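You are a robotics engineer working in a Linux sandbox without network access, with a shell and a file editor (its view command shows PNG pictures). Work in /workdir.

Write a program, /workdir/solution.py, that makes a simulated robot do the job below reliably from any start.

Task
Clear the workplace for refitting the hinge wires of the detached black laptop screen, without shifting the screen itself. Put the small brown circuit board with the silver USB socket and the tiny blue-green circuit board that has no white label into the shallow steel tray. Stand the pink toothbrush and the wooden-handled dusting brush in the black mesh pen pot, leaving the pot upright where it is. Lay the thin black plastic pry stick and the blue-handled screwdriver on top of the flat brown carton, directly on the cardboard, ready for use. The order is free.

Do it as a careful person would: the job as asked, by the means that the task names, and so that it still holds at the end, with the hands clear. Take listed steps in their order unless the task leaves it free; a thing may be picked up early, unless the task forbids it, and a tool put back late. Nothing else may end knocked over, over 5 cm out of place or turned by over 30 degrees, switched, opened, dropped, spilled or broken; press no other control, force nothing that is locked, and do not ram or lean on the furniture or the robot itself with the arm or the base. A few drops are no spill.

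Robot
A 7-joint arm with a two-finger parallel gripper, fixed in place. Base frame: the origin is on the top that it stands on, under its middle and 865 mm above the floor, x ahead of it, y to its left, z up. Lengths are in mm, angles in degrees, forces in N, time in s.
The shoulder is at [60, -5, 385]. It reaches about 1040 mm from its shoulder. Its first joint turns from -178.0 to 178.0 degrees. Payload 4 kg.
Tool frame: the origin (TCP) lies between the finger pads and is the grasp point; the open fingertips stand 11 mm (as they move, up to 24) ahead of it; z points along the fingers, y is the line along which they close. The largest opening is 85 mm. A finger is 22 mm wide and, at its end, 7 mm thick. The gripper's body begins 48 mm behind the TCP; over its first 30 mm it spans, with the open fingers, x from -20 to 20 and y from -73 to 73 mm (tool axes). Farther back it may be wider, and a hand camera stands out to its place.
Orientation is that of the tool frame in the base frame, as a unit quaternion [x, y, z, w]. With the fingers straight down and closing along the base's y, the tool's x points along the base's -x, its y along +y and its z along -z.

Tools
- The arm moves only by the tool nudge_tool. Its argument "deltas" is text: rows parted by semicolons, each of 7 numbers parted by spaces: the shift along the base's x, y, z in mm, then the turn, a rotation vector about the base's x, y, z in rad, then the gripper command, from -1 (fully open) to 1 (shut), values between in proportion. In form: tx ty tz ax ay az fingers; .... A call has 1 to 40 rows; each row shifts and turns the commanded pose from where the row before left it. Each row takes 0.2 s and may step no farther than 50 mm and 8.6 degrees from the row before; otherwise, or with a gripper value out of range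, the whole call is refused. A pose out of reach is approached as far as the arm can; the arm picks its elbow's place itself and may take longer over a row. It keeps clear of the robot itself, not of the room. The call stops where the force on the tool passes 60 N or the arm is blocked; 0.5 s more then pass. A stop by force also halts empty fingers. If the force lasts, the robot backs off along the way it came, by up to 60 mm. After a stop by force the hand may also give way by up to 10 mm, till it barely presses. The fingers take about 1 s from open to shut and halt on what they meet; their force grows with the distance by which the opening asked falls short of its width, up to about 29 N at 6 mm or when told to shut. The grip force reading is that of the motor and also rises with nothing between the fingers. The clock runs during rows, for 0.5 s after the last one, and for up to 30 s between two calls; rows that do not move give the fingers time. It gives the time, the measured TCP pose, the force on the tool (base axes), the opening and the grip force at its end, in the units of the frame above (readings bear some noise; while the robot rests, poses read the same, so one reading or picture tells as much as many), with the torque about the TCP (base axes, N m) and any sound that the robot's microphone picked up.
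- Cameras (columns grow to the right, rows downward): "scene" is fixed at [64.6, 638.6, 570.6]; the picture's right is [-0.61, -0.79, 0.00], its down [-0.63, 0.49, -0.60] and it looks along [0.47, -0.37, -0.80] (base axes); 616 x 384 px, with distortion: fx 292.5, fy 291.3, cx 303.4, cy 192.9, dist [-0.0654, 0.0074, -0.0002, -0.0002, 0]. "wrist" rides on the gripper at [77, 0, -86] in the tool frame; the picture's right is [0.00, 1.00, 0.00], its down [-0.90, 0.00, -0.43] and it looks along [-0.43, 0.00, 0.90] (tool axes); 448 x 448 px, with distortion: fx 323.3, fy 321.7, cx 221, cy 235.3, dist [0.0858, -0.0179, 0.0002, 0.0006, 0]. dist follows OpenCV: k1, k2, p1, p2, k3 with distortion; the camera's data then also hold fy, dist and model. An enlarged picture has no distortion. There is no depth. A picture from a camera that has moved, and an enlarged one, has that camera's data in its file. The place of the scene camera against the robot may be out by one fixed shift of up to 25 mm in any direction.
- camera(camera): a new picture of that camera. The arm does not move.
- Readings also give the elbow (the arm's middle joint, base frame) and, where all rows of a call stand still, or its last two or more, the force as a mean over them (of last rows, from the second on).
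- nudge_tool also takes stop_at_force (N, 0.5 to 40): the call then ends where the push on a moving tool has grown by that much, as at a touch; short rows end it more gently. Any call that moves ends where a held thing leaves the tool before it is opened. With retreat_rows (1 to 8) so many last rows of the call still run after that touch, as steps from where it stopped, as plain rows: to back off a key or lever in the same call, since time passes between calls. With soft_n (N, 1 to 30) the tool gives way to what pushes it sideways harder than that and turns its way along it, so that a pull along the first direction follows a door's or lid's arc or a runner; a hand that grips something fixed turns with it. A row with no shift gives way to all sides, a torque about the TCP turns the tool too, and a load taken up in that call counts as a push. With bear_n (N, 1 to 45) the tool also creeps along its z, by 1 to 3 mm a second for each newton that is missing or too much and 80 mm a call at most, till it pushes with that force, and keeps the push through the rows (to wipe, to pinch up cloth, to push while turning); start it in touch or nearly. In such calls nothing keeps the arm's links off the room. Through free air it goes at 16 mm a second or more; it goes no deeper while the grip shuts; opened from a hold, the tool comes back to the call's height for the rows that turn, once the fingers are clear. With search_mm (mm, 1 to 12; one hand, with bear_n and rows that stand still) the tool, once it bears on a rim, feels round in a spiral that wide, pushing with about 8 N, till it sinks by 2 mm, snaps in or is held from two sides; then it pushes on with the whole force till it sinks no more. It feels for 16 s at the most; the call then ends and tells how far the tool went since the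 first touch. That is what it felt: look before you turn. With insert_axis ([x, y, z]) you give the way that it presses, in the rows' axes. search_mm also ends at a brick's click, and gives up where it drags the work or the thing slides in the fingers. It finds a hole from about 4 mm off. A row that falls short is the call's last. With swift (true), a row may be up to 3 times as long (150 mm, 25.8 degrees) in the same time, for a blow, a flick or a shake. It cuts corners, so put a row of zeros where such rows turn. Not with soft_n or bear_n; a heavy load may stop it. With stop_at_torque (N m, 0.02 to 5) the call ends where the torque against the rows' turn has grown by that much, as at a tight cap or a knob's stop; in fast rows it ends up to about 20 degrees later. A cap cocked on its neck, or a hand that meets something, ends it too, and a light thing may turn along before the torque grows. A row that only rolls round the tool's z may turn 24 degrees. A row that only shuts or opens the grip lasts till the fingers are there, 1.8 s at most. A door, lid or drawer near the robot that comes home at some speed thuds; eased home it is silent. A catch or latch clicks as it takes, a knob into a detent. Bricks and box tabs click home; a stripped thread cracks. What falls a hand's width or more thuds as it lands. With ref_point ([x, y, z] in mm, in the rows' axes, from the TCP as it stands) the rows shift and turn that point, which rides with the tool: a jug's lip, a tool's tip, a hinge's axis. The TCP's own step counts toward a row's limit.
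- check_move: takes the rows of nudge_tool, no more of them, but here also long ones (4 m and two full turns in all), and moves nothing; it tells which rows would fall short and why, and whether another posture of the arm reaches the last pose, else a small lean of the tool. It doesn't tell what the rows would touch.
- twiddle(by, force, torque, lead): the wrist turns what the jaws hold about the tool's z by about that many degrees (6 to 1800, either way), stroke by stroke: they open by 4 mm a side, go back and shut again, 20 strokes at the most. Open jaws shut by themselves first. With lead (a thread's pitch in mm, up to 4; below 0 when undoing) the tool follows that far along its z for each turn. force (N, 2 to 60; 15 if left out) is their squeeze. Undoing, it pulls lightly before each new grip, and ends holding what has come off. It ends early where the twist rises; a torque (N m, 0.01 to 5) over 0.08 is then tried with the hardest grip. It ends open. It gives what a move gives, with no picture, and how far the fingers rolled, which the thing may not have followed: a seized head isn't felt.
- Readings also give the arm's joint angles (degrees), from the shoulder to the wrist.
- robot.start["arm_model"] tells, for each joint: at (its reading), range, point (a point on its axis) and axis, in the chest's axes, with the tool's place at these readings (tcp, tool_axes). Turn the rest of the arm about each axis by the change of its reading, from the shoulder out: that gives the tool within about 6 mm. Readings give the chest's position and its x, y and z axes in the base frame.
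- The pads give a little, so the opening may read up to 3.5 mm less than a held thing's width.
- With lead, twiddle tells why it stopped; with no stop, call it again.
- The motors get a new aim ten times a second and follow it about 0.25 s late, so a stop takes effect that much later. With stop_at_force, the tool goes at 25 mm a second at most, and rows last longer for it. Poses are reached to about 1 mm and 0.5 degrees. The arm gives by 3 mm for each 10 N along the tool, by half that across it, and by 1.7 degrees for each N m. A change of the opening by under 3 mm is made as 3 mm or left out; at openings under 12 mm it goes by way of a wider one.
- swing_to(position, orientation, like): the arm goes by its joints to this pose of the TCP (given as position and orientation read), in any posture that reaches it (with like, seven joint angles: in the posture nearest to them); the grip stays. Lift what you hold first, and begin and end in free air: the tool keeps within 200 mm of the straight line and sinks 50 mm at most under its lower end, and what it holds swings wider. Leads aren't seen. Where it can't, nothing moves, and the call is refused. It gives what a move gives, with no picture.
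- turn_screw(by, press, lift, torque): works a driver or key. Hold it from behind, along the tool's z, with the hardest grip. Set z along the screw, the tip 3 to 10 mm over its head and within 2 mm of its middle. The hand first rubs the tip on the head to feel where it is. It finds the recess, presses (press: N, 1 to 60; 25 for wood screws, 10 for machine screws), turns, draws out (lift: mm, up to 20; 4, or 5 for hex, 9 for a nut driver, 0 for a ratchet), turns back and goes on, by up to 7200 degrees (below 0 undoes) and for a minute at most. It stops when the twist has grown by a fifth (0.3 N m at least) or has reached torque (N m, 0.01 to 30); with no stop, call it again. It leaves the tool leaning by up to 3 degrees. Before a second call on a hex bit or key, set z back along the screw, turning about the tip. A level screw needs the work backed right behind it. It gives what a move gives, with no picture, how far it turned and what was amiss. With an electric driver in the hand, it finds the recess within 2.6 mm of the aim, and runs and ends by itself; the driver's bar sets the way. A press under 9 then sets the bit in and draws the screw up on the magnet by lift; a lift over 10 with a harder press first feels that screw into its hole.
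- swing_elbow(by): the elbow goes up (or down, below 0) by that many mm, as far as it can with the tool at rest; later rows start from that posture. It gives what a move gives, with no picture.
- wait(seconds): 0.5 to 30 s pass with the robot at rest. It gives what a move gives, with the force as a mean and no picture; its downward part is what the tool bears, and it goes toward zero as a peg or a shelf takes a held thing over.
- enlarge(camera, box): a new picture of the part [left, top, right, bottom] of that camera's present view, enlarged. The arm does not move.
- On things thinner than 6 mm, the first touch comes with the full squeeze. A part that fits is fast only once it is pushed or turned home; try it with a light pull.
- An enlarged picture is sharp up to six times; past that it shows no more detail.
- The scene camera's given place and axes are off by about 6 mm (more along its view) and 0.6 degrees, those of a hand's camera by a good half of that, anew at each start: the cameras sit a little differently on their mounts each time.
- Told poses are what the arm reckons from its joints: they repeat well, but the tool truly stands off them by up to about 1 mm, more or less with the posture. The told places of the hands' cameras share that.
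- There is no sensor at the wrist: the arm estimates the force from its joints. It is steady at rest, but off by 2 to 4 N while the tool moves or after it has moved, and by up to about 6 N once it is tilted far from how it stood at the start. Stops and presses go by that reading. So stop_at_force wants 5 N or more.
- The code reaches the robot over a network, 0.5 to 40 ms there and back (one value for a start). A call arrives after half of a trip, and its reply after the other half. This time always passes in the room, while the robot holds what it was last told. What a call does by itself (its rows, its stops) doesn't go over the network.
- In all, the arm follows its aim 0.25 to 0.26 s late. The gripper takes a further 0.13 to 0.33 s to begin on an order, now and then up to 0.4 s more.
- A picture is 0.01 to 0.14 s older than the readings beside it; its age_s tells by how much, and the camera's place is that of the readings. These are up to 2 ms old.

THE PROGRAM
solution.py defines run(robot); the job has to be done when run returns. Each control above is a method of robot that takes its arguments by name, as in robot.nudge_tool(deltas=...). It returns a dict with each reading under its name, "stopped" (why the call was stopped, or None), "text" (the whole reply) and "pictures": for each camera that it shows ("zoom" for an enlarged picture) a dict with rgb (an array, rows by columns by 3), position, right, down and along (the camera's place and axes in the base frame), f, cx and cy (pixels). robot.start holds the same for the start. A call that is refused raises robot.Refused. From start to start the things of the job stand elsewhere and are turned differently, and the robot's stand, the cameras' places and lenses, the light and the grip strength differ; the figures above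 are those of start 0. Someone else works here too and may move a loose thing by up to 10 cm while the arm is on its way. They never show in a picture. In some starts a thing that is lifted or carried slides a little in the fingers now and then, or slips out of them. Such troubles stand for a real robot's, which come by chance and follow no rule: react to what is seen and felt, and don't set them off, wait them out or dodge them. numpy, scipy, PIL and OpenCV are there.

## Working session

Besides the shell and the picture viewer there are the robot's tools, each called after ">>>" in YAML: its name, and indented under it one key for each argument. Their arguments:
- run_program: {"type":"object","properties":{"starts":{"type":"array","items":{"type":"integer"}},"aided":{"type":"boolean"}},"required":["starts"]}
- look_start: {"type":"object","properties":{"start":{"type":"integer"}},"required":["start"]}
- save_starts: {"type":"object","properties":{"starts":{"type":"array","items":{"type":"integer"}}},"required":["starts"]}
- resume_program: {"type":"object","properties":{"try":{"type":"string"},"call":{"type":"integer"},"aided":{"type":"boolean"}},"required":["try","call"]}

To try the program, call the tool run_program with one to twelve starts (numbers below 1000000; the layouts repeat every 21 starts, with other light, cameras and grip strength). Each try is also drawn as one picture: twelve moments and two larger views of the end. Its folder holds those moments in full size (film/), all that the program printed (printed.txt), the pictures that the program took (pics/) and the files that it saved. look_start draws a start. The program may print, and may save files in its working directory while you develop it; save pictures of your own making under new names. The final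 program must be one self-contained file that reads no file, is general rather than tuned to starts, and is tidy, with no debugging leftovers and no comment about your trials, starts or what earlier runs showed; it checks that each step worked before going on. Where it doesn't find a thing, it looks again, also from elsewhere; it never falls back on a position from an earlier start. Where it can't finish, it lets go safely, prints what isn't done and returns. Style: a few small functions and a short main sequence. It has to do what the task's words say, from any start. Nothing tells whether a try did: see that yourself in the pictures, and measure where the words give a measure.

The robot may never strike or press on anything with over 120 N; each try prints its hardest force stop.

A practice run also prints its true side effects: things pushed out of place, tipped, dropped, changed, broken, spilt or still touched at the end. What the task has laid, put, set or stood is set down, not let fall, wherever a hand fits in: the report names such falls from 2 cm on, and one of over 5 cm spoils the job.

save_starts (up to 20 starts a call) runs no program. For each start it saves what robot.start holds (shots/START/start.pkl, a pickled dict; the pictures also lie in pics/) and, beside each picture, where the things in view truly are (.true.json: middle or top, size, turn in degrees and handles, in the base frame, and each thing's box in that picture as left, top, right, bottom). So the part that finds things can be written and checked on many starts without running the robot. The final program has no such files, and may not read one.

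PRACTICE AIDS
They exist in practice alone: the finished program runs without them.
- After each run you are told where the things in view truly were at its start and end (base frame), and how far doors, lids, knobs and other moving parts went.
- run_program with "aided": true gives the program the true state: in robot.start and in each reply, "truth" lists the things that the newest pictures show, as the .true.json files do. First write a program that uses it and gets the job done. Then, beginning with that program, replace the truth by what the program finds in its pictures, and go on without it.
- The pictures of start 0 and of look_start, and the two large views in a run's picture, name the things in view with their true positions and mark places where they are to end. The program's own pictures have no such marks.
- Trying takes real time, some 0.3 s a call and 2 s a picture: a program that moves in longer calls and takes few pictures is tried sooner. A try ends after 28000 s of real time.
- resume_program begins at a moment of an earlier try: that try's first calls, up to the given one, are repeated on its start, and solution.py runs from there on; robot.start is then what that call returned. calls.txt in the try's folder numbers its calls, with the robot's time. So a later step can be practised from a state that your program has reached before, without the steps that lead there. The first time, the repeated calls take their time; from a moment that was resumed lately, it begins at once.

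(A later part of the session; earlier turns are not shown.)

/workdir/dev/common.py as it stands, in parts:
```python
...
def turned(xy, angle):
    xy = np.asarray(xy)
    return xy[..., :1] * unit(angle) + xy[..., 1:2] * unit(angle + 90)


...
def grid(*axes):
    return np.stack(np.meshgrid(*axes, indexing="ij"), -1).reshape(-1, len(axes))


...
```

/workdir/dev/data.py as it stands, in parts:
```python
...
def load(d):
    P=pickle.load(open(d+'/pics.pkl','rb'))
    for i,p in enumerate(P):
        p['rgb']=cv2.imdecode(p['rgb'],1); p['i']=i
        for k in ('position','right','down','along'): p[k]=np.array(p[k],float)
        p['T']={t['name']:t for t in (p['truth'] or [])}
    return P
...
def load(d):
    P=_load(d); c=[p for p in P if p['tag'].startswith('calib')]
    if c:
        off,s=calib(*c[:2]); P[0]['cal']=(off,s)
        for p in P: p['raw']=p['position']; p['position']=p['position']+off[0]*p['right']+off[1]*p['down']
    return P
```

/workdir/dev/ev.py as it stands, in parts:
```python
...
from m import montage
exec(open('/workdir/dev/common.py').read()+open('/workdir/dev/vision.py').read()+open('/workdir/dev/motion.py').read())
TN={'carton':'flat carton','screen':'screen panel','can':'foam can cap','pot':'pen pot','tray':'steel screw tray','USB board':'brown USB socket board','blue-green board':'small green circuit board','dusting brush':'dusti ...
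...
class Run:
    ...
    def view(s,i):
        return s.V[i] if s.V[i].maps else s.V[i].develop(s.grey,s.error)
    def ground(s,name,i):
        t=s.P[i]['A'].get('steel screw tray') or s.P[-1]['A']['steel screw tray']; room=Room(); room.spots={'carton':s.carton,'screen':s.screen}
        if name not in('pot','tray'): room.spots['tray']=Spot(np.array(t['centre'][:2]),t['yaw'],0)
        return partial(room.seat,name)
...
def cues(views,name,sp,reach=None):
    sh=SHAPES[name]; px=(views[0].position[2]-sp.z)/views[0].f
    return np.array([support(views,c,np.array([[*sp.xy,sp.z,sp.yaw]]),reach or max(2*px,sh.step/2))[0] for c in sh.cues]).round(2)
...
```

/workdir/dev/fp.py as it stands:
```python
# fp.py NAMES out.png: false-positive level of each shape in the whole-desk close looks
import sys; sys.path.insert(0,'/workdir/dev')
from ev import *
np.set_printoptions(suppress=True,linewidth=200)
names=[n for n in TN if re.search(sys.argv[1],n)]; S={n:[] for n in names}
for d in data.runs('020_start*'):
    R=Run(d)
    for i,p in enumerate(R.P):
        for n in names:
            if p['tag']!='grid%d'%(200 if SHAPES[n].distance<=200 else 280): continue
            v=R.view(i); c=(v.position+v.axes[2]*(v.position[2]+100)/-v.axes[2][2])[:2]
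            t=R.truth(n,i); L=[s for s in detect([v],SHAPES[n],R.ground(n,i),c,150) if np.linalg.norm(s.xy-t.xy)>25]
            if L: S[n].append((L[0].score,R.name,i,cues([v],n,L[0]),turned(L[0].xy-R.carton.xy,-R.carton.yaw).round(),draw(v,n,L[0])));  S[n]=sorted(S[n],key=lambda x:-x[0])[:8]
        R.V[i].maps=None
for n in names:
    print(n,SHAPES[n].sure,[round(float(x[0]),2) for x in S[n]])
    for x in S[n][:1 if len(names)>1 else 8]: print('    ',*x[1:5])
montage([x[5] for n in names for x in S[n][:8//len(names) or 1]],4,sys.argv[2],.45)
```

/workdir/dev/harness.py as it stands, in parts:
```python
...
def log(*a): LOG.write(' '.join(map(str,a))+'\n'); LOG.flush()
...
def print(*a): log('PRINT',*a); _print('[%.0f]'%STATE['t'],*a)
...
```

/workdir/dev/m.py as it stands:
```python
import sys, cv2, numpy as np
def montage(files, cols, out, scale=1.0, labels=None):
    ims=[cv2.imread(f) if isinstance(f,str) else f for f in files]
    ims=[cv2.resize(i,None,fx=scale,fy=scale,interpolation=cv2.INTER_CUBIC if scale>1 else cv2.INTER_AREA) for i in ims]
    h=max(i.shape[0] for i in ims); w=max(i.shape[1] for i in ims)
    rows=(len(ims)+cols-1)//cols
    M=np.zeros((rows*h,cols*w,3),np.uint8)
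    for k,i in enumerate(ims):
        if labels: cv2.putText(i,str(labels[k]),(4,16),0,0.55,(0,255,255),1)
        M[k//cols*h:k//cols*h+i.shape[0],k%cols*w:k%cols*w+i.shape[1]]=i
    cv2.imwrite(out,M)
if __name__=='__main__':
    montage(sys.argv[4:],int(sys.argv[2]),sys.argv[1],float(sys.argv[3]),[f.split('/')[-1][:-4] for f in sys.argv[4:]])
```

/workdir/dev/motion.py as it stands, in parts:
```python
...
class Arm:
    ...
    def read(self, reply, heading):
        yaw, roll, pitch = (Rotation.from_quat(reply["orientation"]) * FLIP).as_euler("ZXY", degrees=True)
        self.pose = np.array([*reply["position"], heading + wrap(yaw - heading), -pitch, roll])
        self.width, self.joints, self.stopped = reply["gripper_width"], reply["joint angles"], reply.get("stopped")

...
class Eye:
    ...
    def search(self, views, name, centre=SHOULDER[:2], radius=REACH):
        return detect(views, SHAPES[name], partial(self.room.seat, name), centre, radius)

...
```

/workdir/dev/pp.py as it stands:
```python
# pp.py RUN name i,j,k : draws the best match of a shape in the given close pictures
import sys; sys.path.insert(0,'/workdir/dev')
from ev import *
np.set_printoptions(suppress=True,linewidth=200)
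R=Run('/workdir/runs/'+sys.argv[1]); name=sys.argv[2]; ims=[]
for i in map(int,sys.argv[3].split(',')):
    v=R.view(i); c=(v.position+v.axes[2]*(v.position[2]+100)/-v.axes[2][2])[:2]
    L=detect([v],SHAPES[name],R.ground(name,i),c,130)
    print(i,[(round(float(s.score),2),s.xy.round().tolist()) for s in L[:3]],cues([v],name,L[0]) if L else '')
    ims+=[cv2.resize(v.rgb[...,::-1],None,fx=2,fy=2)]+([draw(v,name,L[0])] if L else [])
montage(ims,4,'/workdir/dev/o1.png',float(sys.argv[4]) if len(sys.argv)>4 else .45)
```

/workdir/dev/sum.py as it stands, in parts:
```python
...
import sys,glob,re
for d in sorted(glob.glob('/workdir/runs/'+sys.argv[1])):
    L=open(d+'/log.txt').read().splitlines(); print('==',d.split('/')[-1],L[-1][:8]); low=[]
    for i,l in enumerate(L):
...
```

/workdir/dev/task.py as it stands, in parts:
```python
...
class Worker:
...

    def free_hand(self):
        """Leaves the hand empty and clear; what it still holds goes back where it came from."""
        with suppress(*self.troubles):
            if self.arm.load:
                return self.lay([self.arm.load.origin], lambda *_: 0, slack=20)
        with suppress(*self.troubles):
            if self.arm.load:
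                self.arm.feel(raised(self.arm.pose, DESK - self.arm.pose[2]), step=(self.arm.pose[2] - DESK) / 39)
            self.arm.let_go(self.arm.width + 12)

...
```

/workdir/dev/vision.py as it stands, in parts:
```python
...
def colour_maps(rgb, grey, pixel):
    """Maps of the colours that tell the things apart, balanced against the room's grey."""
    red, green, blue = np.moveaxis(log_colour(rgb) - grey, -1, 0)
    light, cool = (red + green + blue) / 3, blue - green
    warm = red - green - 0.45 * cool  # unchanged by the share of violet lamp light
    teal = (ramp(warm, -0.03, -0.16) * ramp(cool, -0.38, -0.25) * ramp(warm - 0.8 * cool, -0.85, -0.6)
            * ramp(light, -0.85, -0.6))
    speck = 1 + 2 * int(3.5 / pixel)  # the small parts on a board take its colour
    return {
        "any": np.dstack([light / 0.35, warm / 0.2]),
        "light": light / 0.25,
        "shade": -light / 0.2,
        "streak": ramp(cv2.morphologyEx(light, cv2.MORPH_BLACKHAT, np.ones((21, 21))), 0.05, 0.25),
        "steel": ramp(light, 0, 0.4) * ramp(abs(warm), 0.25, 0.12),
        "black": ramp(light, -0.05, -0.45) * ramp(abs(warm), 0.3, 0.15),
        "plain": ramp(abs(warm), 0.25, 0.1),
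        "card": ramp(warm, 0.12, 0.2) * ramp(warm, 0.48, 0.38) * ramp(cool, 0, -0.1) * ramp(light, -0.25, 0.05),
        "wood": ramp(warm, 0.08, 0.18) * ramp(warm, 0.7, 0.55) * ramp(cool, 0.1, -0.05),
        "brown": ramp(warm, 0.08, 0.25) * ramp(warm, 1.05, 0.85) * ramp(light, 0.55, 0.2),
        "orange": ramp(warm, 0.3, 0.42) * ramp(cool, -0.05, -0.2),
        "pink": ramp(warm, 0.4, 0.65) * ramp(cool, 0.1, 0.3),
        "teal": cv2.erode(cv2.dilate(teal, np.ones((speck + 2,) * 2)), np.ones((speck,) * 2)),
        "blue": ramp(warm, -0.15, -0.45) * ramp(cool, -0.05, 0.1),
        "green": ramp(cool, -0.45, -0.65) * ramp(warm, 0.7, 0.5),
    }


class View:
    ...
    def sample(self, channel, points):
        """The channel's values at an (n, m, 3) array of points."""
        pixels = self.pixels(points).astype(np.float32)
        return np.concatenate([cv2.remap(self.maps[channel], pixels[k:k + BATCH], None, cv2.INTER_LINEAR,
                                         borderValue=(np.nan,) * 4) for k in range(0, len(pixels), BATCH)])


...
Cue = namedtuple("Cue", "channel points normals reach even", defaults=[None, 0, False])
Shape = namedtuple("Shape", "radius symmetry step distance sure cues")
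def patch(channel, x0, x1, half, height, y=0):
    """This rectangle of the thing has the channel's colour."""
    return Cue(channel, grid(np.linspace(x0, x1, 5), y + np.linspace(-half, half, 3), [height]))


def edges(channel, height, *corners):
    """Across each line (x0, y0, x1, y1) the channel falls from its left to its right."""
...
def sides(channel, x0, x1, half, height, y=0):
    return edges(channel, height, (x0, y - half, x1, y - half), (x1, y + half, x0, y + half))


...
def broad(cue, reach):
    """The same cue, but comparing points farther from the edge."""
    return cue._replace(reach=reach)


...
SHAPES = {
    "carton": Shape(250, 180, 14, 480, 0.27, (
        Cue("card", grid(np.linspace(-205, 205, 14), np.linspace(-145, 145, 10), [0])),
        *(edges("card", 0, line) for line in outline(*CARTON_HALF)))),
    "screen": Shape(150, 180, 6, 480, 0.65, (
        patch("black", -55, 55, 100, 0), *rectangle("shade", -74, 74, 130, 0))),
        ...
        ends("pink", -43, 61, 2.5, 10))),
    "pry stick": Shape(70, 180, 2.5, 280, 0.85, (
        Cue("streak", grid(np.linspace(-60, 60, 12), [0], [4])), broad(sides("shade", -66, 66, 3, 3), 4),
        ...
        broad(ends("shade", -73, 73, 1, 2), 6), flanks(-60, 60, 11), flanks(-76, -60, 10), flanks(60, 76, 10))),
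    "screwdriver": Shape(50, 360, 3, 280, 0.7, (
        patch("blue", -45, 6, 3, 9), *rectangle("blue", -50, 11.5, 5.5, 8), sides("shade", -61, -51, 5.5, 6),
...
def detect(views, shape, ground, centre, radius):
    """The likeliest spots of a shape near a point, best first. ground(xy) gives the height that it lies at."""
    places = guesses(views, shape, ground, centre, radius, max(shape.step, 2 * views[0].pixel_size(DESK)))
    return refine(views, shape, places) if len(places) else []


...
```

>>> run_program:
  starts: [45,48,54,56]
  aided: true

```text
start 45: the program ran to its end; ended at 3662 s after 2561 calls; force stops 0; side effects: none; picture: runs/022_start45/film.png
truly, at the start (base frame, mm): brown USB socket board middle [660.0, -326.0, -61.0], turned -67.0 degrees; screw tray top [488.0, 249.0, -121.0], turned -80.0 degrees; small green circuit board middle [512.0, -7.0, -69.0], turned 170.0 degrees; steel screw tray middle [488.0, 249.0, -118.0], turned -80.0 degrees; pink toothbrush middle [532.0, -76.0, -63.0], turned 44.0 degrees; pen pot middle [785.0, 342.0, -75.0], turned -45.0 degrees; dusting brush middle [522.0, -152.0, -64.0], turned 37.0 degrees; plastic pry stick middle [745.0, 139.0, -123.0], turned 46.0 degrees; flat carton middle [606.0, -113.0, -98.0], turned -45.0 degrees; small cross screwdriver middle [617.0, 193.0, -119.0], turned 78.0 degrees; foam can cap middle [412.0, -22.0, 157.0], turned 39.0 degrees; foam cleaner can middle [412.0, -22.0, 40.0], turned 39.0 degrees; steel bracket middle [471.0, 37.0, -69.0], turned 20.0 degrees; rubber bumper middle [499.0, -35.0, -69.0], turned -58.0 degrees; curved tweezers middle [628.0, -67.0, -69.0], turned -75.0 degrees; curved tweezers leg middle [627.0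, -66.0, -66.0], turned to -0.0 degrees (shut 0.0, open 3.0)
truly, at the end (base frame, mm): brown USB socket board middle [488.0, 272.0, -118.0], turned 8.0 degrees; screw tray top [488.0, 249.0, -121.0], turned -81.0 degrees; small green circuit board middle [591.0, 134.0, -124.0], turned -47.0 degrees; steel screw tray middle [488.0, 249.0, -118.0], turned -81.0 degrees; pink toothbrush middle [620.0, 69.0, -63.0], turned 39.0 degrees; pen pot middle [788.0, 342.0, -75.0], turned -45.0 degrees; dusting brush middle [807.0, 353.0, -36.0], turned 23.0 degrees; plastic pry stick middle [624.0, -6.0, -68.0], turned -8.0 degrees; flat carton middle [606.0, -113.0, -98.0], turned -45.0 degrees; small cross screwdriver middle [529.0, -100.0, -65.0], turned -45.0 degrees; foam can cap middle [412.0, -22.0, 157.0], turned 39.0 degrees; foam cleaner can middle [412.0, -22.0, 40.0], turned 39.0 degrees; steel bracket middle [471.0, 37.0, -69.0], turned 20.0 degrees
truly, parts that move: curved tweezers leg turns from 0 (shut) to 3 (open) degrees: -0 at the start, -0 to -0 on the way, -0 at the end; far hinge arm turns from 0 (shut) to 120 (open) degrees: 0 at the start, 0 to 0 on the way, 0 at the end; near hinge inner screw turns from 0 (shut) to 720 (open) degrees: 0 at the start, 0 to 0 on the way, 0 at the end; near hinge outer screw turns from 0 (shut) to 720 (open) degrees: 0 at the start, 0 to 0 on the way, 0 at the end; near hinge arm turns from 0 (shut) to 120 (open) degrees: 0 at the start, 0 to 0 on the way, 0 at the end; straight tweezers leg turns from 0 (shut) to 3 (open) degrees: -0 at the start, -0 to -0 on the way, -0 at the end; far hinge outer screw turns from 0 (shut) to 720 (open) degrees: -0 at the start, -0 to -0 on the way, 0 at the end; far hinge inner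 screw turns from 0 (shut) to 720 (open) degrees: 0 at the start, 0 to 0 on the way, 0 at the end
[105] USB board: the USB board slipped out
[208] blue-green board: the blue-green board slipped out
[318] blue-green board: the blue-green board was not found
[416] blue-green board: the blue-green board was not found
[607] blue-green board: the blue-green board was not found
[730] dusting brush: the dusting brush slipped out
[802] toothbrush: the toothbrush slipped out
[821] toothbrush: the fingers did not meet the ground beside the toothbrush
[840] toothbrush: the fingers did not meet the ground beside the toothbrush
[859] toothbrush: the fingers did not meet the ground beside the toothbrush
[899] pry stick: the pry stick slipped out
[1021] pry stick: the pry stick was not found
[1146] pry stick: the pry stick was not found
[1391] pry stick: the pry stick was not found
[1538] screwdriver: the screwdriver slipped out
[1914] blue-green board: no pose is within reach and clear
[2037] blue-green board: no pose is within reach and clear
[2139] blue-green board: the blue-green board was not found
[2340] blue-green board: the blue-green board was not found
[2451] toothbrush: the fingers did not meet the ground beside the toothbrush
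[2471] toothbrush: the fingers did not meet the ground beside the toothbrush
[2571] toothbrush: the fingers did not meet the ground beside the toothbrush
[2670] toothbrush: the fingers did not meet the ground beside the toothbrush
[2798] pry stick: the pry stick was not found
[2922] pry stick: the pry stick was not found
[3049] pry stick: the pry stick was not found
[3301] pry stick: the pry stick was not found
[3662] Not done: the blue-green board is not in its place, the toothbrush is not in its place, the pry stick is not in its place

start 48: the program ran to its end; ended at 466 s after 334 calls; force stops 0; side effects: none; picture: runs/022_start48/film.png
truly, at the start (base frame, mm): screw tray top [645.0, 258.0, -121.0], turned 20.0 degrees; small green circuit board middle [737.0, -5.0, -69.0], turned -38.0 degrees; steel screw tray middle [645.0, 258.0, -118.0], turned 20.0 degrees; pink toothbrush middle [567.0, -40.0, -63.0], turned 44.0 degrees; pen pot middle [820.0, 378.0, -75.0], turned -45.0 degrees; dusting brush middle [557.0, -116.0, -64.0], turned 37.0 degrees; plastic pry stick middle [780.0, 174.0, -123.0], turned 46.0 degrees; flat carton middle [641.0, -78.0, -98.0], turned -45.0 degrees; small cross screwdriver middle [755.0, 196.0, -119.0], turned 49.0 degrees; foam can cap middle [447.0, 13.0, 157.0], turned 39.0 degrees; foam cleaner can middle [447.0, 13.0, 40.0], turned 39.0 degrees; steel bracket middle [507.0, 73.0, -69.0], turned 20.0 degrees
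truly, at the end (base frame, mm): brown USB socket board middle [667.0, 263.0, -118.0], turned -70.0 degrees; screw tray top [646.0, 258.0, -121.0], turned 20.0 degrees; small green circuit board middle [623.0, 250.0, -119.0], turned 110.0 degrees; steel screw tray middle [646.0, 258.0, -118.0], turned 20.0 degrees; pink toothbrush middle [824.0, 406.0, -35.0], turned 30.0 degrees; pen pot middle [820.0, 378.0, -75.0], turned -45.0 degrees; dusting brush middle [839.0, 388.0, -36.0], turned 30.0 degrees; plastic pry stick middle [571.0, -37.0, -68.0], turned -75.0 degrees; flat carton middle [641.0, -78.0, -98.0], turned -45.0 degrees; small cross screwdriver middle [682.0, 36.0, -65.0], turned -45.0 degrees; foam can cap middle [447.0, 13.0, 157.0], turned 39.0 degrees; foam cleaner can middle [447.0, 13.0, 40.0], turned 39.0 degrees; steel bracket middle [506.0, 73.0, -69.0], turned 20.0 degrees; small star screwdriver middle [732.0, 212.0, -120.0], turned 34.0 degrees; spare memory module middle [735.0, 354.0, -124.0], turned -45.0 degrees; wireless card middle [693.0, 382.0, -124.0], turned -39.0 degrees
truly, parts that move: curved tweezers leg turns from 0 (shut) to 3 (open) degrees: -0 at the start, -0 to -0 on the way, -0 at the end; straight tweezers leg turns from 0 (shut) to 3 (open) degrees: -0 at the start, -0 to -0 on the way, -0 at the end; near hinge inner screw turns from 0 (shut) to 720 (open) degrees: 0 at the start, 0 to 0 on the way, 0 at the end; near hinge outer screw turns from 0 (shut) to 720 (open) degrees: 0 at the start, 0 to 0 on the way, 0 at the end; near hinge arm turns from 0 (shut) to 120 (open) degrees: 0 at the start, 0 to 0 on the way, 0 at the end
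[97] USB board: the USB board slipped out
[161] blue-green board: the blue-green board slipped out
[232] dusting brush: the dusting brush slipped out
[341] pry stick: the pry stick slipped out
[412] screwdriver: the screwdriver slipped out
[466] All done.

start 54: the program ran to its end; ended at 2409 s after 1678 calls; force stops 0; side effects: none; picture: runs/022_start54/film.png
truly, at the start (base frame, mm): brown USB socket board middle [673.0, 292.0, -61.0], turned 133.0 degrees; screw tray top [209.0, 548.0, -121.0], turned -169.0 degrees; small green circuit board middle [358.0, 382.0, -69.0], turned 130.0 degrees; steel screw tray middle [209.0, 548.0, -118.0], turned -169.0 degrees; pink toothbrush middle [430.0, 323.0, -63.0], turned 89.0 degrees; pen pot middle [313.0, 797.0, -75.0], turned 0.0 degrees; dusting brush middle [477.0, 262.0, -64.0], turned 82.0 degrees; plastic pry stick middle [429.0, 625.0, -123.0], turned 91.0 degrees; flat carton middle [508.0, 348.0, -98.0], turned 0.0 degrees; small cross screwdriver middle [396.0, 622.0, -119.0], turned 94.0 degrees; foam can cap middle [307.0, 276.0, 157.0], turned 84.0 degrees; foam cleaner can middle [307.0, 276.0, 40.0], turned 84.0 degrees; wireless card middle [220.0, 710.0, -124.0], turned 6.0 degrees; steel bracket middle [307.0, 360.0, -69.0], turned 65.0 degrees; spare memory module middle [270.0, 720.0, -124.0], turned 0.0 degrees
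truly, at the end (base frame, mm): brown USB socket board middle [228.0, 563.0, -118.0], turned -100.0 degrees; screw tray top [209.0, 549.0, -121.0], turned -169.0 degrees; small green circuit board middle [229.0, 553.0, -118.0], turned -2.0 degrees; steel screw tray middle [209.0, 549.0, -118.0], turned -169.0 degrees; pink toothbrush middle [338.0, 807.0, -35.0], turned 68.0 degrees; pen pot middle [313.0, 797.0, -75.0], turned 0.0 degrees; dusting brush middle [319.0, 818.0, -36.0], turned 70.0 degrees; plastic pry stick middle [453.0, 288.0, -68.0], turned 0.0 degrees; flat carton middle [509.0, 349.0, -98.0], turned 0.0 degrees; small cross screwdriver middle [421.0, 361.0, -65.0], turned 0.0 degrees; insulating tape middle [410.0, 800.0, -115.0], turned 0.0 degrees; spare solid state drive middle [320.0, 730.0, -124.0], turned 3.0 degrees; spare memory module middle [270.0, 720.0, -124.0], turned 0.0 degrees; wireless card middle [220.0, 710.0, -124.0], turned 6.0 degrees
truly, parts that move: curved tweezers leg turns from 0 (shut) to 3 (open) degrees: -0 at the start, -0 to -0 on the way, -0 at the end; near hinge arm turns from 0 (shut) to 120 (open) degrees: 0 at the start, 0 to 0 on the way, 0 at the end; near hinge inner screw turns from 0 (shut) to 720 (open) degrees: 0 at the start, 0 to 0 on the way, 0 at the end; near hinge outer screw turns from 0 (shut) to 720 (open) degrees: 0 at the start, 0 to 0 on the way, 0 at the end; straight tweezers leg turns from 0 (shut) to 3 (open) degrees: -0 at the start, -0 to -0 on the way, -0 at the end; far hinge arm turns from 0 (shut) to 120 (open) degrees: 0 at the start, 0 to 0 on the way, 0 at the end; far hinge outer screw turns from 0 (shut) to 720 (open) degrees: 0 at the start, 0 to 0 on the way, 0 at the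 end; far hinge inner screw turns from 0 (shut) to 720 (open) degrees: 0 at the start, 0 to 0 on the way, 0 at the end
[115] USB board: the USB board slipped out
[131] USB board: the fingers did not meet the ground beside the USB board
[147] USB board: the fingers did not meet the ground beside the USB board
[284] blue-green board: the blue-green board slipped out
[302] blue-green board: the fingers did not meet the ground beside the blue-green board
[321] blue-green board: the fingers did not meet the ground beside the blue-green board
[405] toothbrush: the toothbrush slipped out
[425] toothbrush: the fingers did not meet the ground beside the toothbrush
[444] toothbrush: the fingers did not meet the ground beside the toothbrush
[462] toothbrush: the fingers did not meet the ground beside the toothbrush
[502] pry stick: the pry stick slipped out
[666] screwdriver: the screwdriver slipped out
[1299] USB board: the fingers missed the USB board
[1535] USB board: the USB board was not found
[1882] USB board: no pose is within reach and clear
[2111] USB board: no pose is within reach and clear
[2408] Not done: the USB board is not in its place

start 56: the program ran to its end; ended at 2993 s after 2005 calls; force stops 0; side effects: pry stick was dropped, not set down; plastic pry stick was let fall 5 cm into its place; picture: runs/022_start56/film.png
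truly, at the start (base frame, mm): brown USB socket board middle [699.0, -203.0, -61.0], turned -175.0 degrees; screw tray top [573.0, 319.0, -121.0], turned -120.0 degrees; small green circuit board middle [688.0, -48.0, -69.0], turned -130.0 degrees; steel screw tray middle [573.0, 319.0, -118.0], turned -120.0 degrees; pink toothbrush middle [532.0, -76.0, -63.0], turned 44.0 degrees; pen pot middle [785.0, 342.0, -75.0], turned -45.0 degrees; dusting brush middle [522.0, -152.0, -64.0], turned 37.0 degrees; plastic pry stick middle [584.0, 172.0, -123.0], turned -46.0 degrees; flat carton middle [606.0, -113.0, -98.0], turned -45.0 degrees; small cross screwdriver middle [720.0, 161.0, -119.0], turned 49.0 degrees; foam can cap middle [412.0, -22.0, 157.0], turned 39.0 degrees; foam cleaner can middle [412.0, -22.0, 40.0], turned 39.0 degrees; rubber bumper middle [499.0, -35.0, -69.0], turned -58.0 degrees; steel bracket middle [471.0, 38.0, -69.0], turned 20.0 degrees; curved tweezers leg middle [628.0, -66.0, -66.0], turned to -0.0 degrees (shut 0.0, open 3.0); curved tweezers middle [629.0, -67.0, -69.0], turned -75.0 degrees
truly, at the end (base frame, mm): brown USB socket board middle [564.0, 300.0, -118.0], turned -120.0 degrees; screw tray top [573.0, 319.0, -121.0], turned -120.0 degrees; small green circuit board middle [581.0, 335.0, -119.0], turned -31.0 degrees; steel screw tray middle [573.0, 319.0, -118.0], turned -120.0 degrees; pink toothbrush middle [792.0, 368.0, -37.0], turned 23.0 degrees; pen pot middle [785.0, 342.0, -75.0], turned -45.0 degrees; dusting brush middle [806.0, 349.0, -36.0], turned 22.0 degrees; plastic pry stick middle [609.0, 132.0, -123.0], turned -44.0 degrees; flat carton middle [606.0, -113.0, -98.0], turned -45.0 degrees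; small cross screwdriver middle [570.0, -39.0, -65.0], turned -75.0 degrees; foam can cap middle [412.0, -22.0, 157.0], turned 39.0 degrees; foam cleaner can middle [412.0, -22.0, 40.0], turned 39.0 degrees; wireless card middle [657.0, 347.0, -124.0], turned -39.0 degrees; steel bracket middle [471.0, 38.0, -69.0], turned 20.0 degrees
truly, parts that move: curved tweezers leg turns from 0 (shut) to 3 (open) degrees: -0 at the start, -0 to -0 on the way, -0 at the end; straight tweezers leg turns from 0 (shut) to 3 (open) degrees: -0 at the start, -0 to -0 on the way, -0 at the end; far hinge arm turns from 0 (shut) to 120 (open) degrees: 0 at the start, 0 to 0 on the way, 0 at the end; far hinge inner screw turns from 0 (shut) to 720 (open) degrees: 0 at the start, 0 to 0 on the way, 0 at the end; far hinge outer screw turns from 0 (shut) to 720 (open) degrees: 0 at the start, 0 to 0 on the way, 0 at the end
[100] USB board: the USB board slipped out
[287] blue-green board: the blue-green board slipped out
[883] pry stick: the pry stick did not stay where it was seen
[1394] pry stick: the pry stick slipped out
[1647] pry stick: the pry stick was not found
[1879] pry stick: the pry stick was not found
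[2020] screwdriver: the screwdriver slipped out
[2290] pry stick: the pry stick was not found
[2410] pry stick: the pry stick was not found
[2517] pry stick: the pry stick was not found
[2755] pry stick: the pry stick was not found
[2993] Not done: the pry stick is not in its place
```

```bash
cd /workdir && cat > dev/after.py <<'E'
# after.py RUN WORD N: the N notable log lines after the drop of a thing
import sys,re
L=open('/workdir/runs/'+sys.argv[1]+'/log.txt').read().splitlines(); i=next(i for i,l in enumerate(L) if re.search(sys.argv[2],l)); n=0
for l in L[i:]:
    if l.startswith('  '):
        if 'MOVED' not in l: continue
        l=l[l.index('MOVED'):]
    if l.startswith(('! pick','free_hand','PRINT','survey')): continue
    print('  ',l[:125].replace('.0,',',').replace('.0]',']').replace('blue-green board','teal')); n+=1
    if n>=int(sys.argv[3]): break
E
for a in "45 DROP.blue 13" "45 DROP.tooth 12" "45 DROP.pry 9" "54 DROP.USB 12" "54 DROP.blue 12" "54 DROP.tooth 11" "56 DROP.pry 8"; do set -- $a; echo "== $a"; python3 dev/after.py 022_start$1 $2 $3; done
```

```text
== 45 DROP.blue 13
   DROP teal [592, 126, -11, -7, 24, 0]
   ! lay  Trouble('the teal slipped out')
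   search  tray n1 pic42 0.91@[488, 250] 0.67@[487, 254]
   track 0.90 moved [-0.8 -0.8] -2.2 pic42
   find tray 0.91 err [-0.7  0.4] 0.3
   search  teal n1 pic43 0.49@[613, 197] 0.49@[613, 198]
   track 0.42 moved [-1.5  9. ] -46.9 pic43
   search  teal n11 pic54 0.64@[725, 338] 0.63@[725, 338]
   search  teal n1 pic55 0.68@[722, 324] 0.68@[720, 338]
   track 0.67 moved [4.  3.8] -12.5 pic55
   search  teal n1 pic56 0.69@[679, 298] 0.69@[679, 298]
   track 0.43 moved [-0.6  0.6] -8.1 pic56
   search  teal n1 pic57 0.69@[680, 299] 0.69@[680, 298]
== 45 DROP.tooth 12
   DROP toothbrush [634, 80, 36, 38, 12, 0]
   track 0.66 moved [-0.  -0.3] 0.0 pic220
   still_there pot True err [-0.6  0.5] 0.0
   is_done toothbrush False
   track 0.66 moved [-0.2  0.3] 0.0 pic222
   still_there pot True err [-1.   0.5] 0.0
   search  toothbrush n1 pic223 0.86@[620, 70] 0.82@[618, 69]
   track 0.17 moved [-36.3  -1.7] 14.9 pic223
   find toothbrush 0.86 err [0.1 0.8] -0.5
   plan_grip toothbrush (36, 0, 0, 30, 0, 12.5, 0, 0, 0.0)
   track 0.85 moved [ 0.1 -0.9] 0.0 pic224
   still_there toothbrush True err [ 0.1 -0.2] -0.5
== 45 DROP.pry 9
   DROP pry stick [622, -5, -15, -7, 6, 0]
   ! lay  Trouble('the pry stick slipped out')
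   search  pry stick n1 pic247 0.66@[630, -7] 0.52@[604, -3]
   track 0.74 moved [-8.6  1.6] -6.0 pic247
   search  pry stick n11 pic258 0.67@[616, -4] 0.58@[127, 173]
   search  pry stick n1 pic259 0.73@[615, -4] 0.65@[629, -6]
   track 0.73 moved [0.5 0.8] 1.0 pic259
   search  pry stick n1 pic260 0.56@[119, 177] 0.51@[217, 80]
   track 0.56 moved [9.2 2.8] 1.0 pic260
== 54 DROP.USB 12
   DROP USB board [223, 559, -47, 101, 12, 0]
   ! lay  Trouble('the USB board slipped out')
   search  tray n1 pic19 0.80@[209, 548] 0.80@[209, 548]
   track 0.90 moved [-0.7 -1.5] -0.4 pic19
   find tray 0.90 err [-0.2 -1.5] -0.6
   search  USB board n1 pic20 0.86@[227, 559] 0.86@[227, 559]
   track 0.53 moved [ 5.8 -5.5] 30.6 pic20
   find USB board 0.86 err [-0.2  0.3] -0.1
   plan_grip USB board (-9.3, -5.5, 180, 30, 0, 13.5, 0, 12, 0.0)
   track 0.95 moved [-1.1  0.2] 0.0 pic21
   still_there USB board True err [-1.4  0.5] -0.1
   track 0.91 moved [-0.1  0.2] -1.1 pic22
== 54 DROP.blue 12
   DROP teal [186, 544, -46, 13, -12, 0]
   ! lay  Trouble('the teal slipped out')
   search  tray n1 pic64 0.81@[208, 549] 0.81@[208, 549]
   track 0.81 moved [-0.1 -0.1] -2.2 pic64
   find tray 0.81 err [0.9 0. ] -0.1
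   search  teal n1 pic65 0.94@[229, 551] 0.94@[229, 551]
   track 0.21 moved [-20.2  -6.7] 58.1 pic65
   find teal 0.94 err [ 0.3 -0.3] -0.4
   plan_grip teal (0, 0, 180, 24, 11, 12.9, 30, 12, 0.0)
   track 0.94 moved [ 0.6 -0.6] 0.0 pic66
   still_there teal True err [-0.3  0.4] -0.4
   track 0.88 moved [ 0.4 -0.2] 0.0 pic67
== 54 DROP.tooth 11
   DROP toothbrush [391, 504, 35, 84, 12, 0]
   track 0.70 moved [-0.2  0. ] 0.0 pic87
   still_there pot True err [-0.6  0.9] 0.0
   is_done toothbrush False
   track 0.72 moved [ 0.4 -0.3] 0.0 pic89
   still_there pot True err [-0.2  0.6] 0.0
   search  toothbrush n1 pic90 0.86@[389, 489] 0.69@[389, 487]
   track 0.09 moved [-27.3  15.9] -11.3 pic90
   find toothbrush 0.86 err [ 0.2 -0. ] 0.0
   plan_grip toothbrush (36, 0, 0, 30, 0, 12.5, 0, 0, 0.0)
   track 0.85 moved [1.3 0.2] 0.0 pic91
== 56 DROP.pry 8
   DROP pry stick [568, 187, -38, -45, 6, 0]
   ! lay  Trouble('the pry stick slipped out')
   search  pry stick n1 pic336 0.73@[582, 171] 0.73@[576, 177]
   track 0.25 moved [16.9  6.9] 8.3 pic336
   search  pry stick n11 pic347 0.70@[584, 171] 0.70@[584, 171]
   search  pry stick n1 pic348 0.73@[582, 172] 0.72@[576, 177]
   track 0.73 moved [2.1 0.9] 0.3 pic348
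   search  pry stick n1 pic349 0.56@[978, 162] 0.54@[991, 149]
```

```bash
cd /workdir && cat > dev/pics.py <<'E'
# pics.py RUN:i,j RUN:k ... : raw pictures
import sys,pickle,cv2; sys.path.insert(0,'/workdir/dev')
from m import montage
ims=[];lab=[]
for a in sys.argv[1:]:
    run,I=a.split(':'); P=pickle.load(open('/workdir/runs/%s/pics.pkl'%run,'rb'))
    for i in map(int,I.split(',')): ims.append(cv2.imdecode(P[i]['rgb'],1)[...,::-1].copy()); lab.append('%s %d'%(run[9:],i))
montage(ims,4,'/workdir/dev/o1.png',.88,lab)
E
python3 dev/pics.py 022_start45:43,225,247 022_start54:22,67,92 022_start56:336,348; grep -A7 "track 0.85 moved \[ 0.1 -0.9\] 0.0 pic224" runs/022_start45/log.txt | tail -4 | cut -c1-150;  grep -A4 "pic22$" runs/022_start54/log.txt | cut -c1-150; grep -A4 "pic67$" runs/022_start54/log.txt | cut -c1-150;grep -A4 "pic92$" runs/022_start54/log.txt | cut -c1-150
```

```text
still_there toothbrush True err [-0.7 -0.2] -0.5
    818.7 [647, 90, -34, 38, 0, 0] w 30.4 0.0 q [4, 72, -10, 70, 15, 39, 20]  
    820.9 [647, 91, -56, 38, 0, 0] w 30.4 0.0 q [4, 74, -9, 69, 15, 38, 20]  
feel False -0.3 above end
track 0.91 moved [-0.1  0.2] -1.1 pic22
still_there USB board True err [-1.5  0.7] -1.2
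    129.6 [224, 565, -83, 80, 12, 0] w 30.0 0.1 q [72, 73, -2, 84, 4, 11, 4]  
    131.1 [222, 566, -90, 80, 12, 0] w 30.0 0.2 q [72, 74, -2, 83, 4, 11, 4] stopped in row 5: the force on the tool chan 
feel True 15.4 above end
track 0.88 moved [ 0.4 -0.2] 0.0 pic67
still_there blue-green board True err [-0.7  0.6] -0.4
    301.0 [233, 551, -82, -1, 12, 0] w 23.7 0.1 q [88, 76, 18, 76, -11, 28, -76]  
    302.4 [233, 550, -89, -1, 12, 0] w 23.7 0.0 q [88, 77, 18, 75, -11, 29, -76] stopped in row 4: the force on the tool chan 
feel True 16.0 above end
track 0.90 moved [-0.5  0. ] 0.0 pic92
still_there toothbrush True err [0.9 0.2] 0.0
    423.3 [392, 525, -34, 84, 0, 0] w 30.3 0.0 q [54, 74, -8, 62, 11, 44, 20]  
    425.4 [392, 526, -56, 84, 0, 0] w 30.3 0.1 q [54, 77, -8, 61, 11, 43, 20]  
feel False -0.8 above end
```

View /workdir/dev/o1.png

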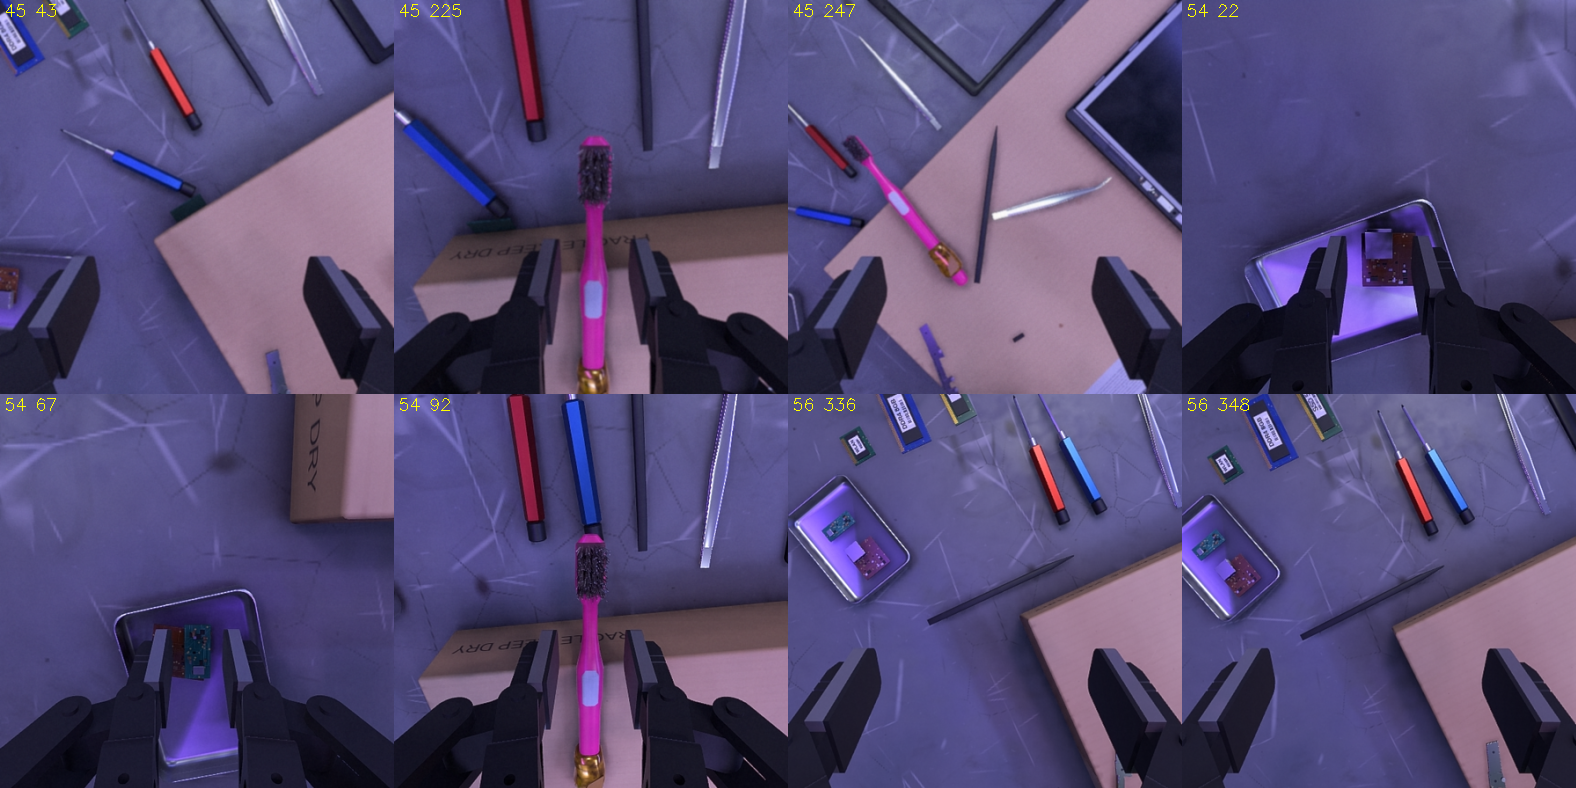

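```bash
cd /workdir
cat > dev/prof.py <<'E'
import sys; sys.path.insert(0,'/workdir/dev')
from ev import *
np.set_printoptions(suppress=True,linewidth=200); ims=[]; name='pry stick'
for run,I in [('022_start56',[336]),('022_start45',[247]),('018_start35',[38]),('021_start42',None),('021_start46',None),('019_start39',[88,72,61]),('020_start55',[31]),('020_start39',[19])]:
    R=Run('/workdir/runs/'+run)
    for i in I or [next(i for i,p in enumerate(R.P) if p['tag']=='look:plastic pry stick')]:
        v=R.view(i); c=(v.position+v.axes[2]*(v.position[2]+100)/-v.axes[2][2])[:2]; sh=SHAPES[name]
        s=detect([v],sh._replace(cues=sh.cues[:9]) if run.startswith('019') else sh,R.ground(name,i),c,150)[0]
        pts=np.c_[s.xy+turned(grid(np.arange(-95,95,.5),np.arange(-25,25,.5)),s.yaw),np.full(380*100,s.z+3)].reshape(380,100,3)
        L=v.sample('light',pts)*.25; print(run,i,np.nanmean(L[110:270],0)[26:76:2].round(2)); ims.append(np.dstack([np.clip(np.nan_to_num(L)*150+150,0,255)]*3).astype('u1'))
montage(ims,10,'/workdir/dev/o1.png',1.4)
E
python3 dev/prof.py
```

```text
022_start56 336 [ 0.05  0.03  0.01 -0.01 -0.04 -0.08 -0.13 -0.24 -0.47 -0.52 -0.47 -0.49 -0.58 -0.62 -0.49 -0.34 -0.28 -0.23 -0.18 -0.14 -0.11 -0.1  -0.1  -0.11 -0.11]
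022_start45 247 [ 0.38  0.37  0.36  0.34  0.31  0.26  0.21  0.14  0.03 -0.19 -0.42 -0.5  -0.47 -0.42 -0.29 -0.06  0.13  0.23  0.29  0.35  0.4   0.43  0.45  0.46  0.46]
018_start35 38 [-0.03 -0.05 -0.07 -0.09 -0.12 -0.16 -0.23 -0.35 -0.49 -0.6  -0.62 -0.63 -0.69 -0.69 -0.59 -0.46 -0.37 -0.31 -0.26 -0.22 -0.2  -0.19 -0.19 -0.19 -0.2 ]
021_start42 42 [-0.16 -0.17 -0.18 -0.2  -0.22 -0.25 -0.27 -0.39 -0.64 -0.65 -0.63 -0.71 -0.85 -0.85 -0.55 -0.43 -0.38 -0.32 -0.27 -0.23 -0.21 -0.19 -0.18 -0.17 -0.17]
021_start46 42 [ 0.05  0.04  0.03  0.02 -0.01 -0.04 -0.07 -0.17 -0.37 -0.43 -0.42 -0.49 -0.6  -0.6  -0.37 -0.24 -0.18 -0.12 -0.07 -0.03 -0.    0.02  0.03  0.04  0.04]
019_start39 88 [-0.53 -0.47 -0.4  -0.34 -0.31 -0.3  -0.29 -0.3  -0.35 -0.5  -0.64 -0.67 -0.68 -0.67 -0.65 -0.62 -0.58 -0.52 -0.44 -0.35 -0.26 -0.16 -0.08 -0.02  0.03]
019_start39 72 [ 0.09  0.07  0.05  0.03 -0.   -0.09 -0.24 -0.32 -0.41 -0.57 -0.67 -0.71 -0.75 -0.74 -0.69 -0.61 -0.46 -0.31 -0.24 -0.21 -0.18 -0.16 -0.16 -0.16 -0.16]
019_start39 61 [-0.22 -0.22 -0.22 -0.22 -0.22 -0.21 -0.21 -0.22 -0.25 -0.34 -0.46 -0.57 -0.67 -0.7  -0.57 -0.33 -0.04  0.16  0.23  0.26  0.28  0.3   0.31  0.32  0.31]
020_start55 31 [-0.47 -0.47 -0.47 -0.47 -0.47 -0.48 -0.5  -0.54 -0.6  -0.69 -0.78 -0.82 -0.82 -0.77 -0.72 -0.67 -0.63 -0.59 -0.55 -0.52 -0.48 -0.45 -0.43 -0.41 -0.39]
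020_start39 19 [-0.27 -0.27 -0.27 -0.26 -0.25 -0.25 -0.26 -0.29 -0.37 -0.48 -0.6  -0.67 -0.66 -0.6  -0.56 -0.52 -0.48 -0.44 -0.39 -0.36 -0.33 -0.3  -0.28 -0.27 -0.26]
```

View /workdir/dev/o1.png

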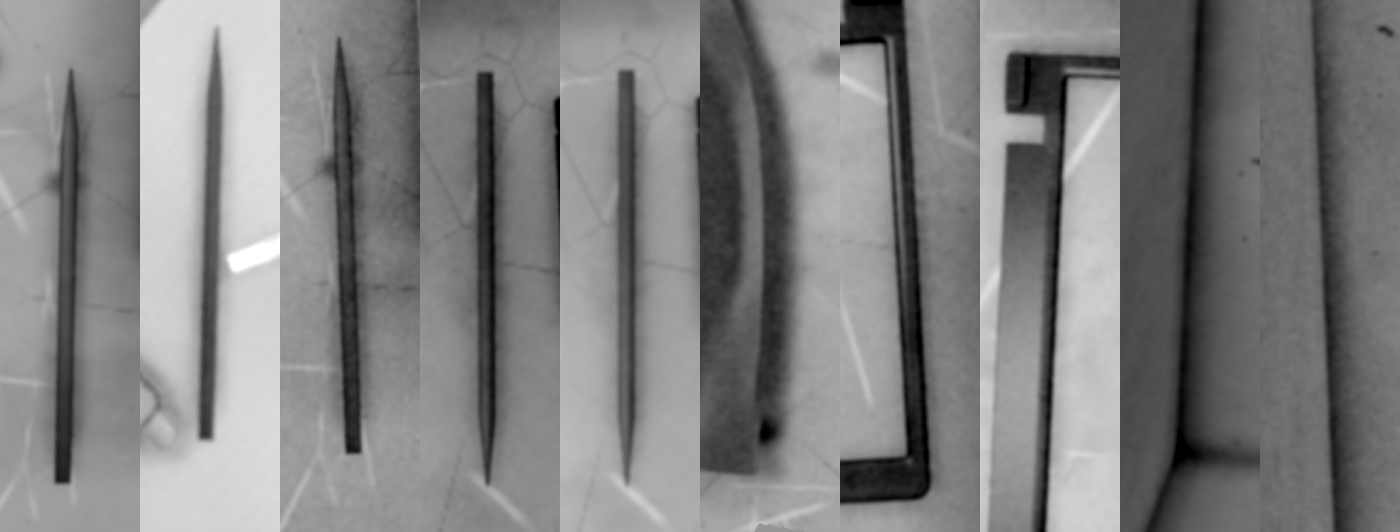

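```bash
cd /workdir && cp dev/vision.py /tmp/v1.py && python3 - <<'E'
v=open('dev/vision.py').read()
old=v[v.index('    "pry stick": Shape('):v.index('    "screwdriver": Shape(')]
v=v.replace(old,'''    "pry stick": Shape(70, 360, 2.5, 280, 0.7, (
        Cue("streak", grid(np.linspace(-60, 60, 12), [0], [4])), patch("plain", -60, 60, 1, 4),
        edges("dark", 3, (-70, -3, 48, -3)), edges("dark", 3, (48, 3, -70, 3)), sides("dark", -74, -58, 3, 1),
        edges("dark", 2, (52, -2.8, 68, -1), (68, 1, 52, 2.8)), edges("dark", 1, (-75, 2, -75, -2)),
        *(broad(edges("streak", 2, (x, -np.sign(x), x, np.sign(x))), 12) for x in (-73, 73)))),
''')
v=v.replace('''        "shade": -light / 0.2,
''','''        "shade": -light / 0.2,
        "dark": -light / 0.35,
''')
open('dev/vision.py','w').write(v)
E
python3 dev/fp.py 'stick' dev/o2.png > /tmp/a.txt & python3 dev/ev.py cv 'stick' '0[12][147890]_start*';  python3 dev/pp.py 022_start56 'pry stick' 336,348;  python3 dev/pp.py 022_start45 'pry stick' 247;python3 dev/pp.py 019_start39 'pry stick' 61,72,88; wait; cat /tmp/a.txt
```

```text
  BAD 40 66 pry stick hover [7.4 0.5 0.3] 0.62 [0.96 0.96 0.94 0.95 0.96 0.4  0.4  0.4  0.4 ]
pry stick        look     n 81 err mean [ 0.5  0.2 -0. ] sd [0.6 0.5 0.3] score min 0.80 med 0.95 wrong max 0.89 cues [1.   0.99 0.99 0.99 1.   0.99 1.   0.91 0.91]
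pry stick        hover    n 50 err mean [ 1.   0.2 -0.1] sd [1.4 0.8 0.2] score min 0.62 med 0.91 wrong max 0.00 cues [0.99 1.   0.9  0.94 0.98 0.89 0.99 0.87 0.91]
pry stick        low      n  8 err mean [ 0.5 -0.1 -0. ] sd [0.8 0.6 0.1] score min 0.74 med 0.89 wrong max 0.00 cues [0.96 1.   0.88 0.94 0.97 0.86 1.   0.88 0.9 ]
time/detect 0.47
336 [(0.92, [581.0, 174.0]), (0.79, [580.0, 175.0]), (0.65, [571.0, 182.0])] [1.   1.   0.87 0.9  0.99 0.9  1.   0.91 0.91]
348 [(0.93, [581.0, 174.0]), (0.81, [580.0, 175.0]), (0.64, [503.0, 93.0])] [1.   1.   0.89 0.9  0.99 0.91 1.   0.91 0.91]
247 [(0.95, [625.0, -6.0]), (0.95, [624.0, -6.0]), (0.87, [624.0, -6.0])] [1.   0.95 0.99 0.99 1.   0.99 1.   0.91 0.91]
61 [(0.61, [830.0, 4.0]), (0.53, [802.0, 28.0]), (0.53, [779.0, 53.0])] [1.   1.   0.7  0.36 0.58 0.58 0.99 0.91 0.42]
72 [(0.63, [914.0, 17.0]), (0.61, [917.0, 18.0]), (0.55, [804.0, 26.0])] [1.   1.   0.88 0.7  0.73 0.41 0.45 0.5  0.91]
88 [(0.64, [1011.0, 201.0]), (0.63, [994.0, 288.0]), (0.62, [994.0, 288.0])] [1.   1.   0.72 0.44 0.47 0.51 1.   0.91 0.48]
pry stick 0.7 [0.76, 0.74, 0.74, 0.73, 0.71, 0.69, 0.69, 0.69]
     52 25 [0.98 0.95 0.99 0.57 0.82 0.62 0.99 0.82 0.77] [ 486. -793.]
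     39 26 [1.   0.95 0.98 0.83 0.93 0.61 0.92 0.91 0.49] [390. 211.]
     52 26 [0.98 0.97 0.57 0.99 0.79 0.73 0.57 0.84 0.83] [ 536. -628.]
     52 28 [0.94 0.99 0.88 0.79 0.74 0.55 0.94 0.91 0.55] [478.  60.]
     49 15 [0.99 0.79 0.81 0.99 0.99 0.71 0.97 0.89 0.4 ] [ -79. -231.]
     52 16 [1.   0.88 0.93 1.   0.99 0.89 0.4  0.4  0.91] [-124. -376.]
     41 25 [0.99 1.   0.83 0.48 0.8  0.49 0.62 0.89 0.91] [496.  48.]
     39 15 [1.   0.93 1.   0.74 0.59 0.75 1.   0.91 0.4 ] [-144. -301.]
```

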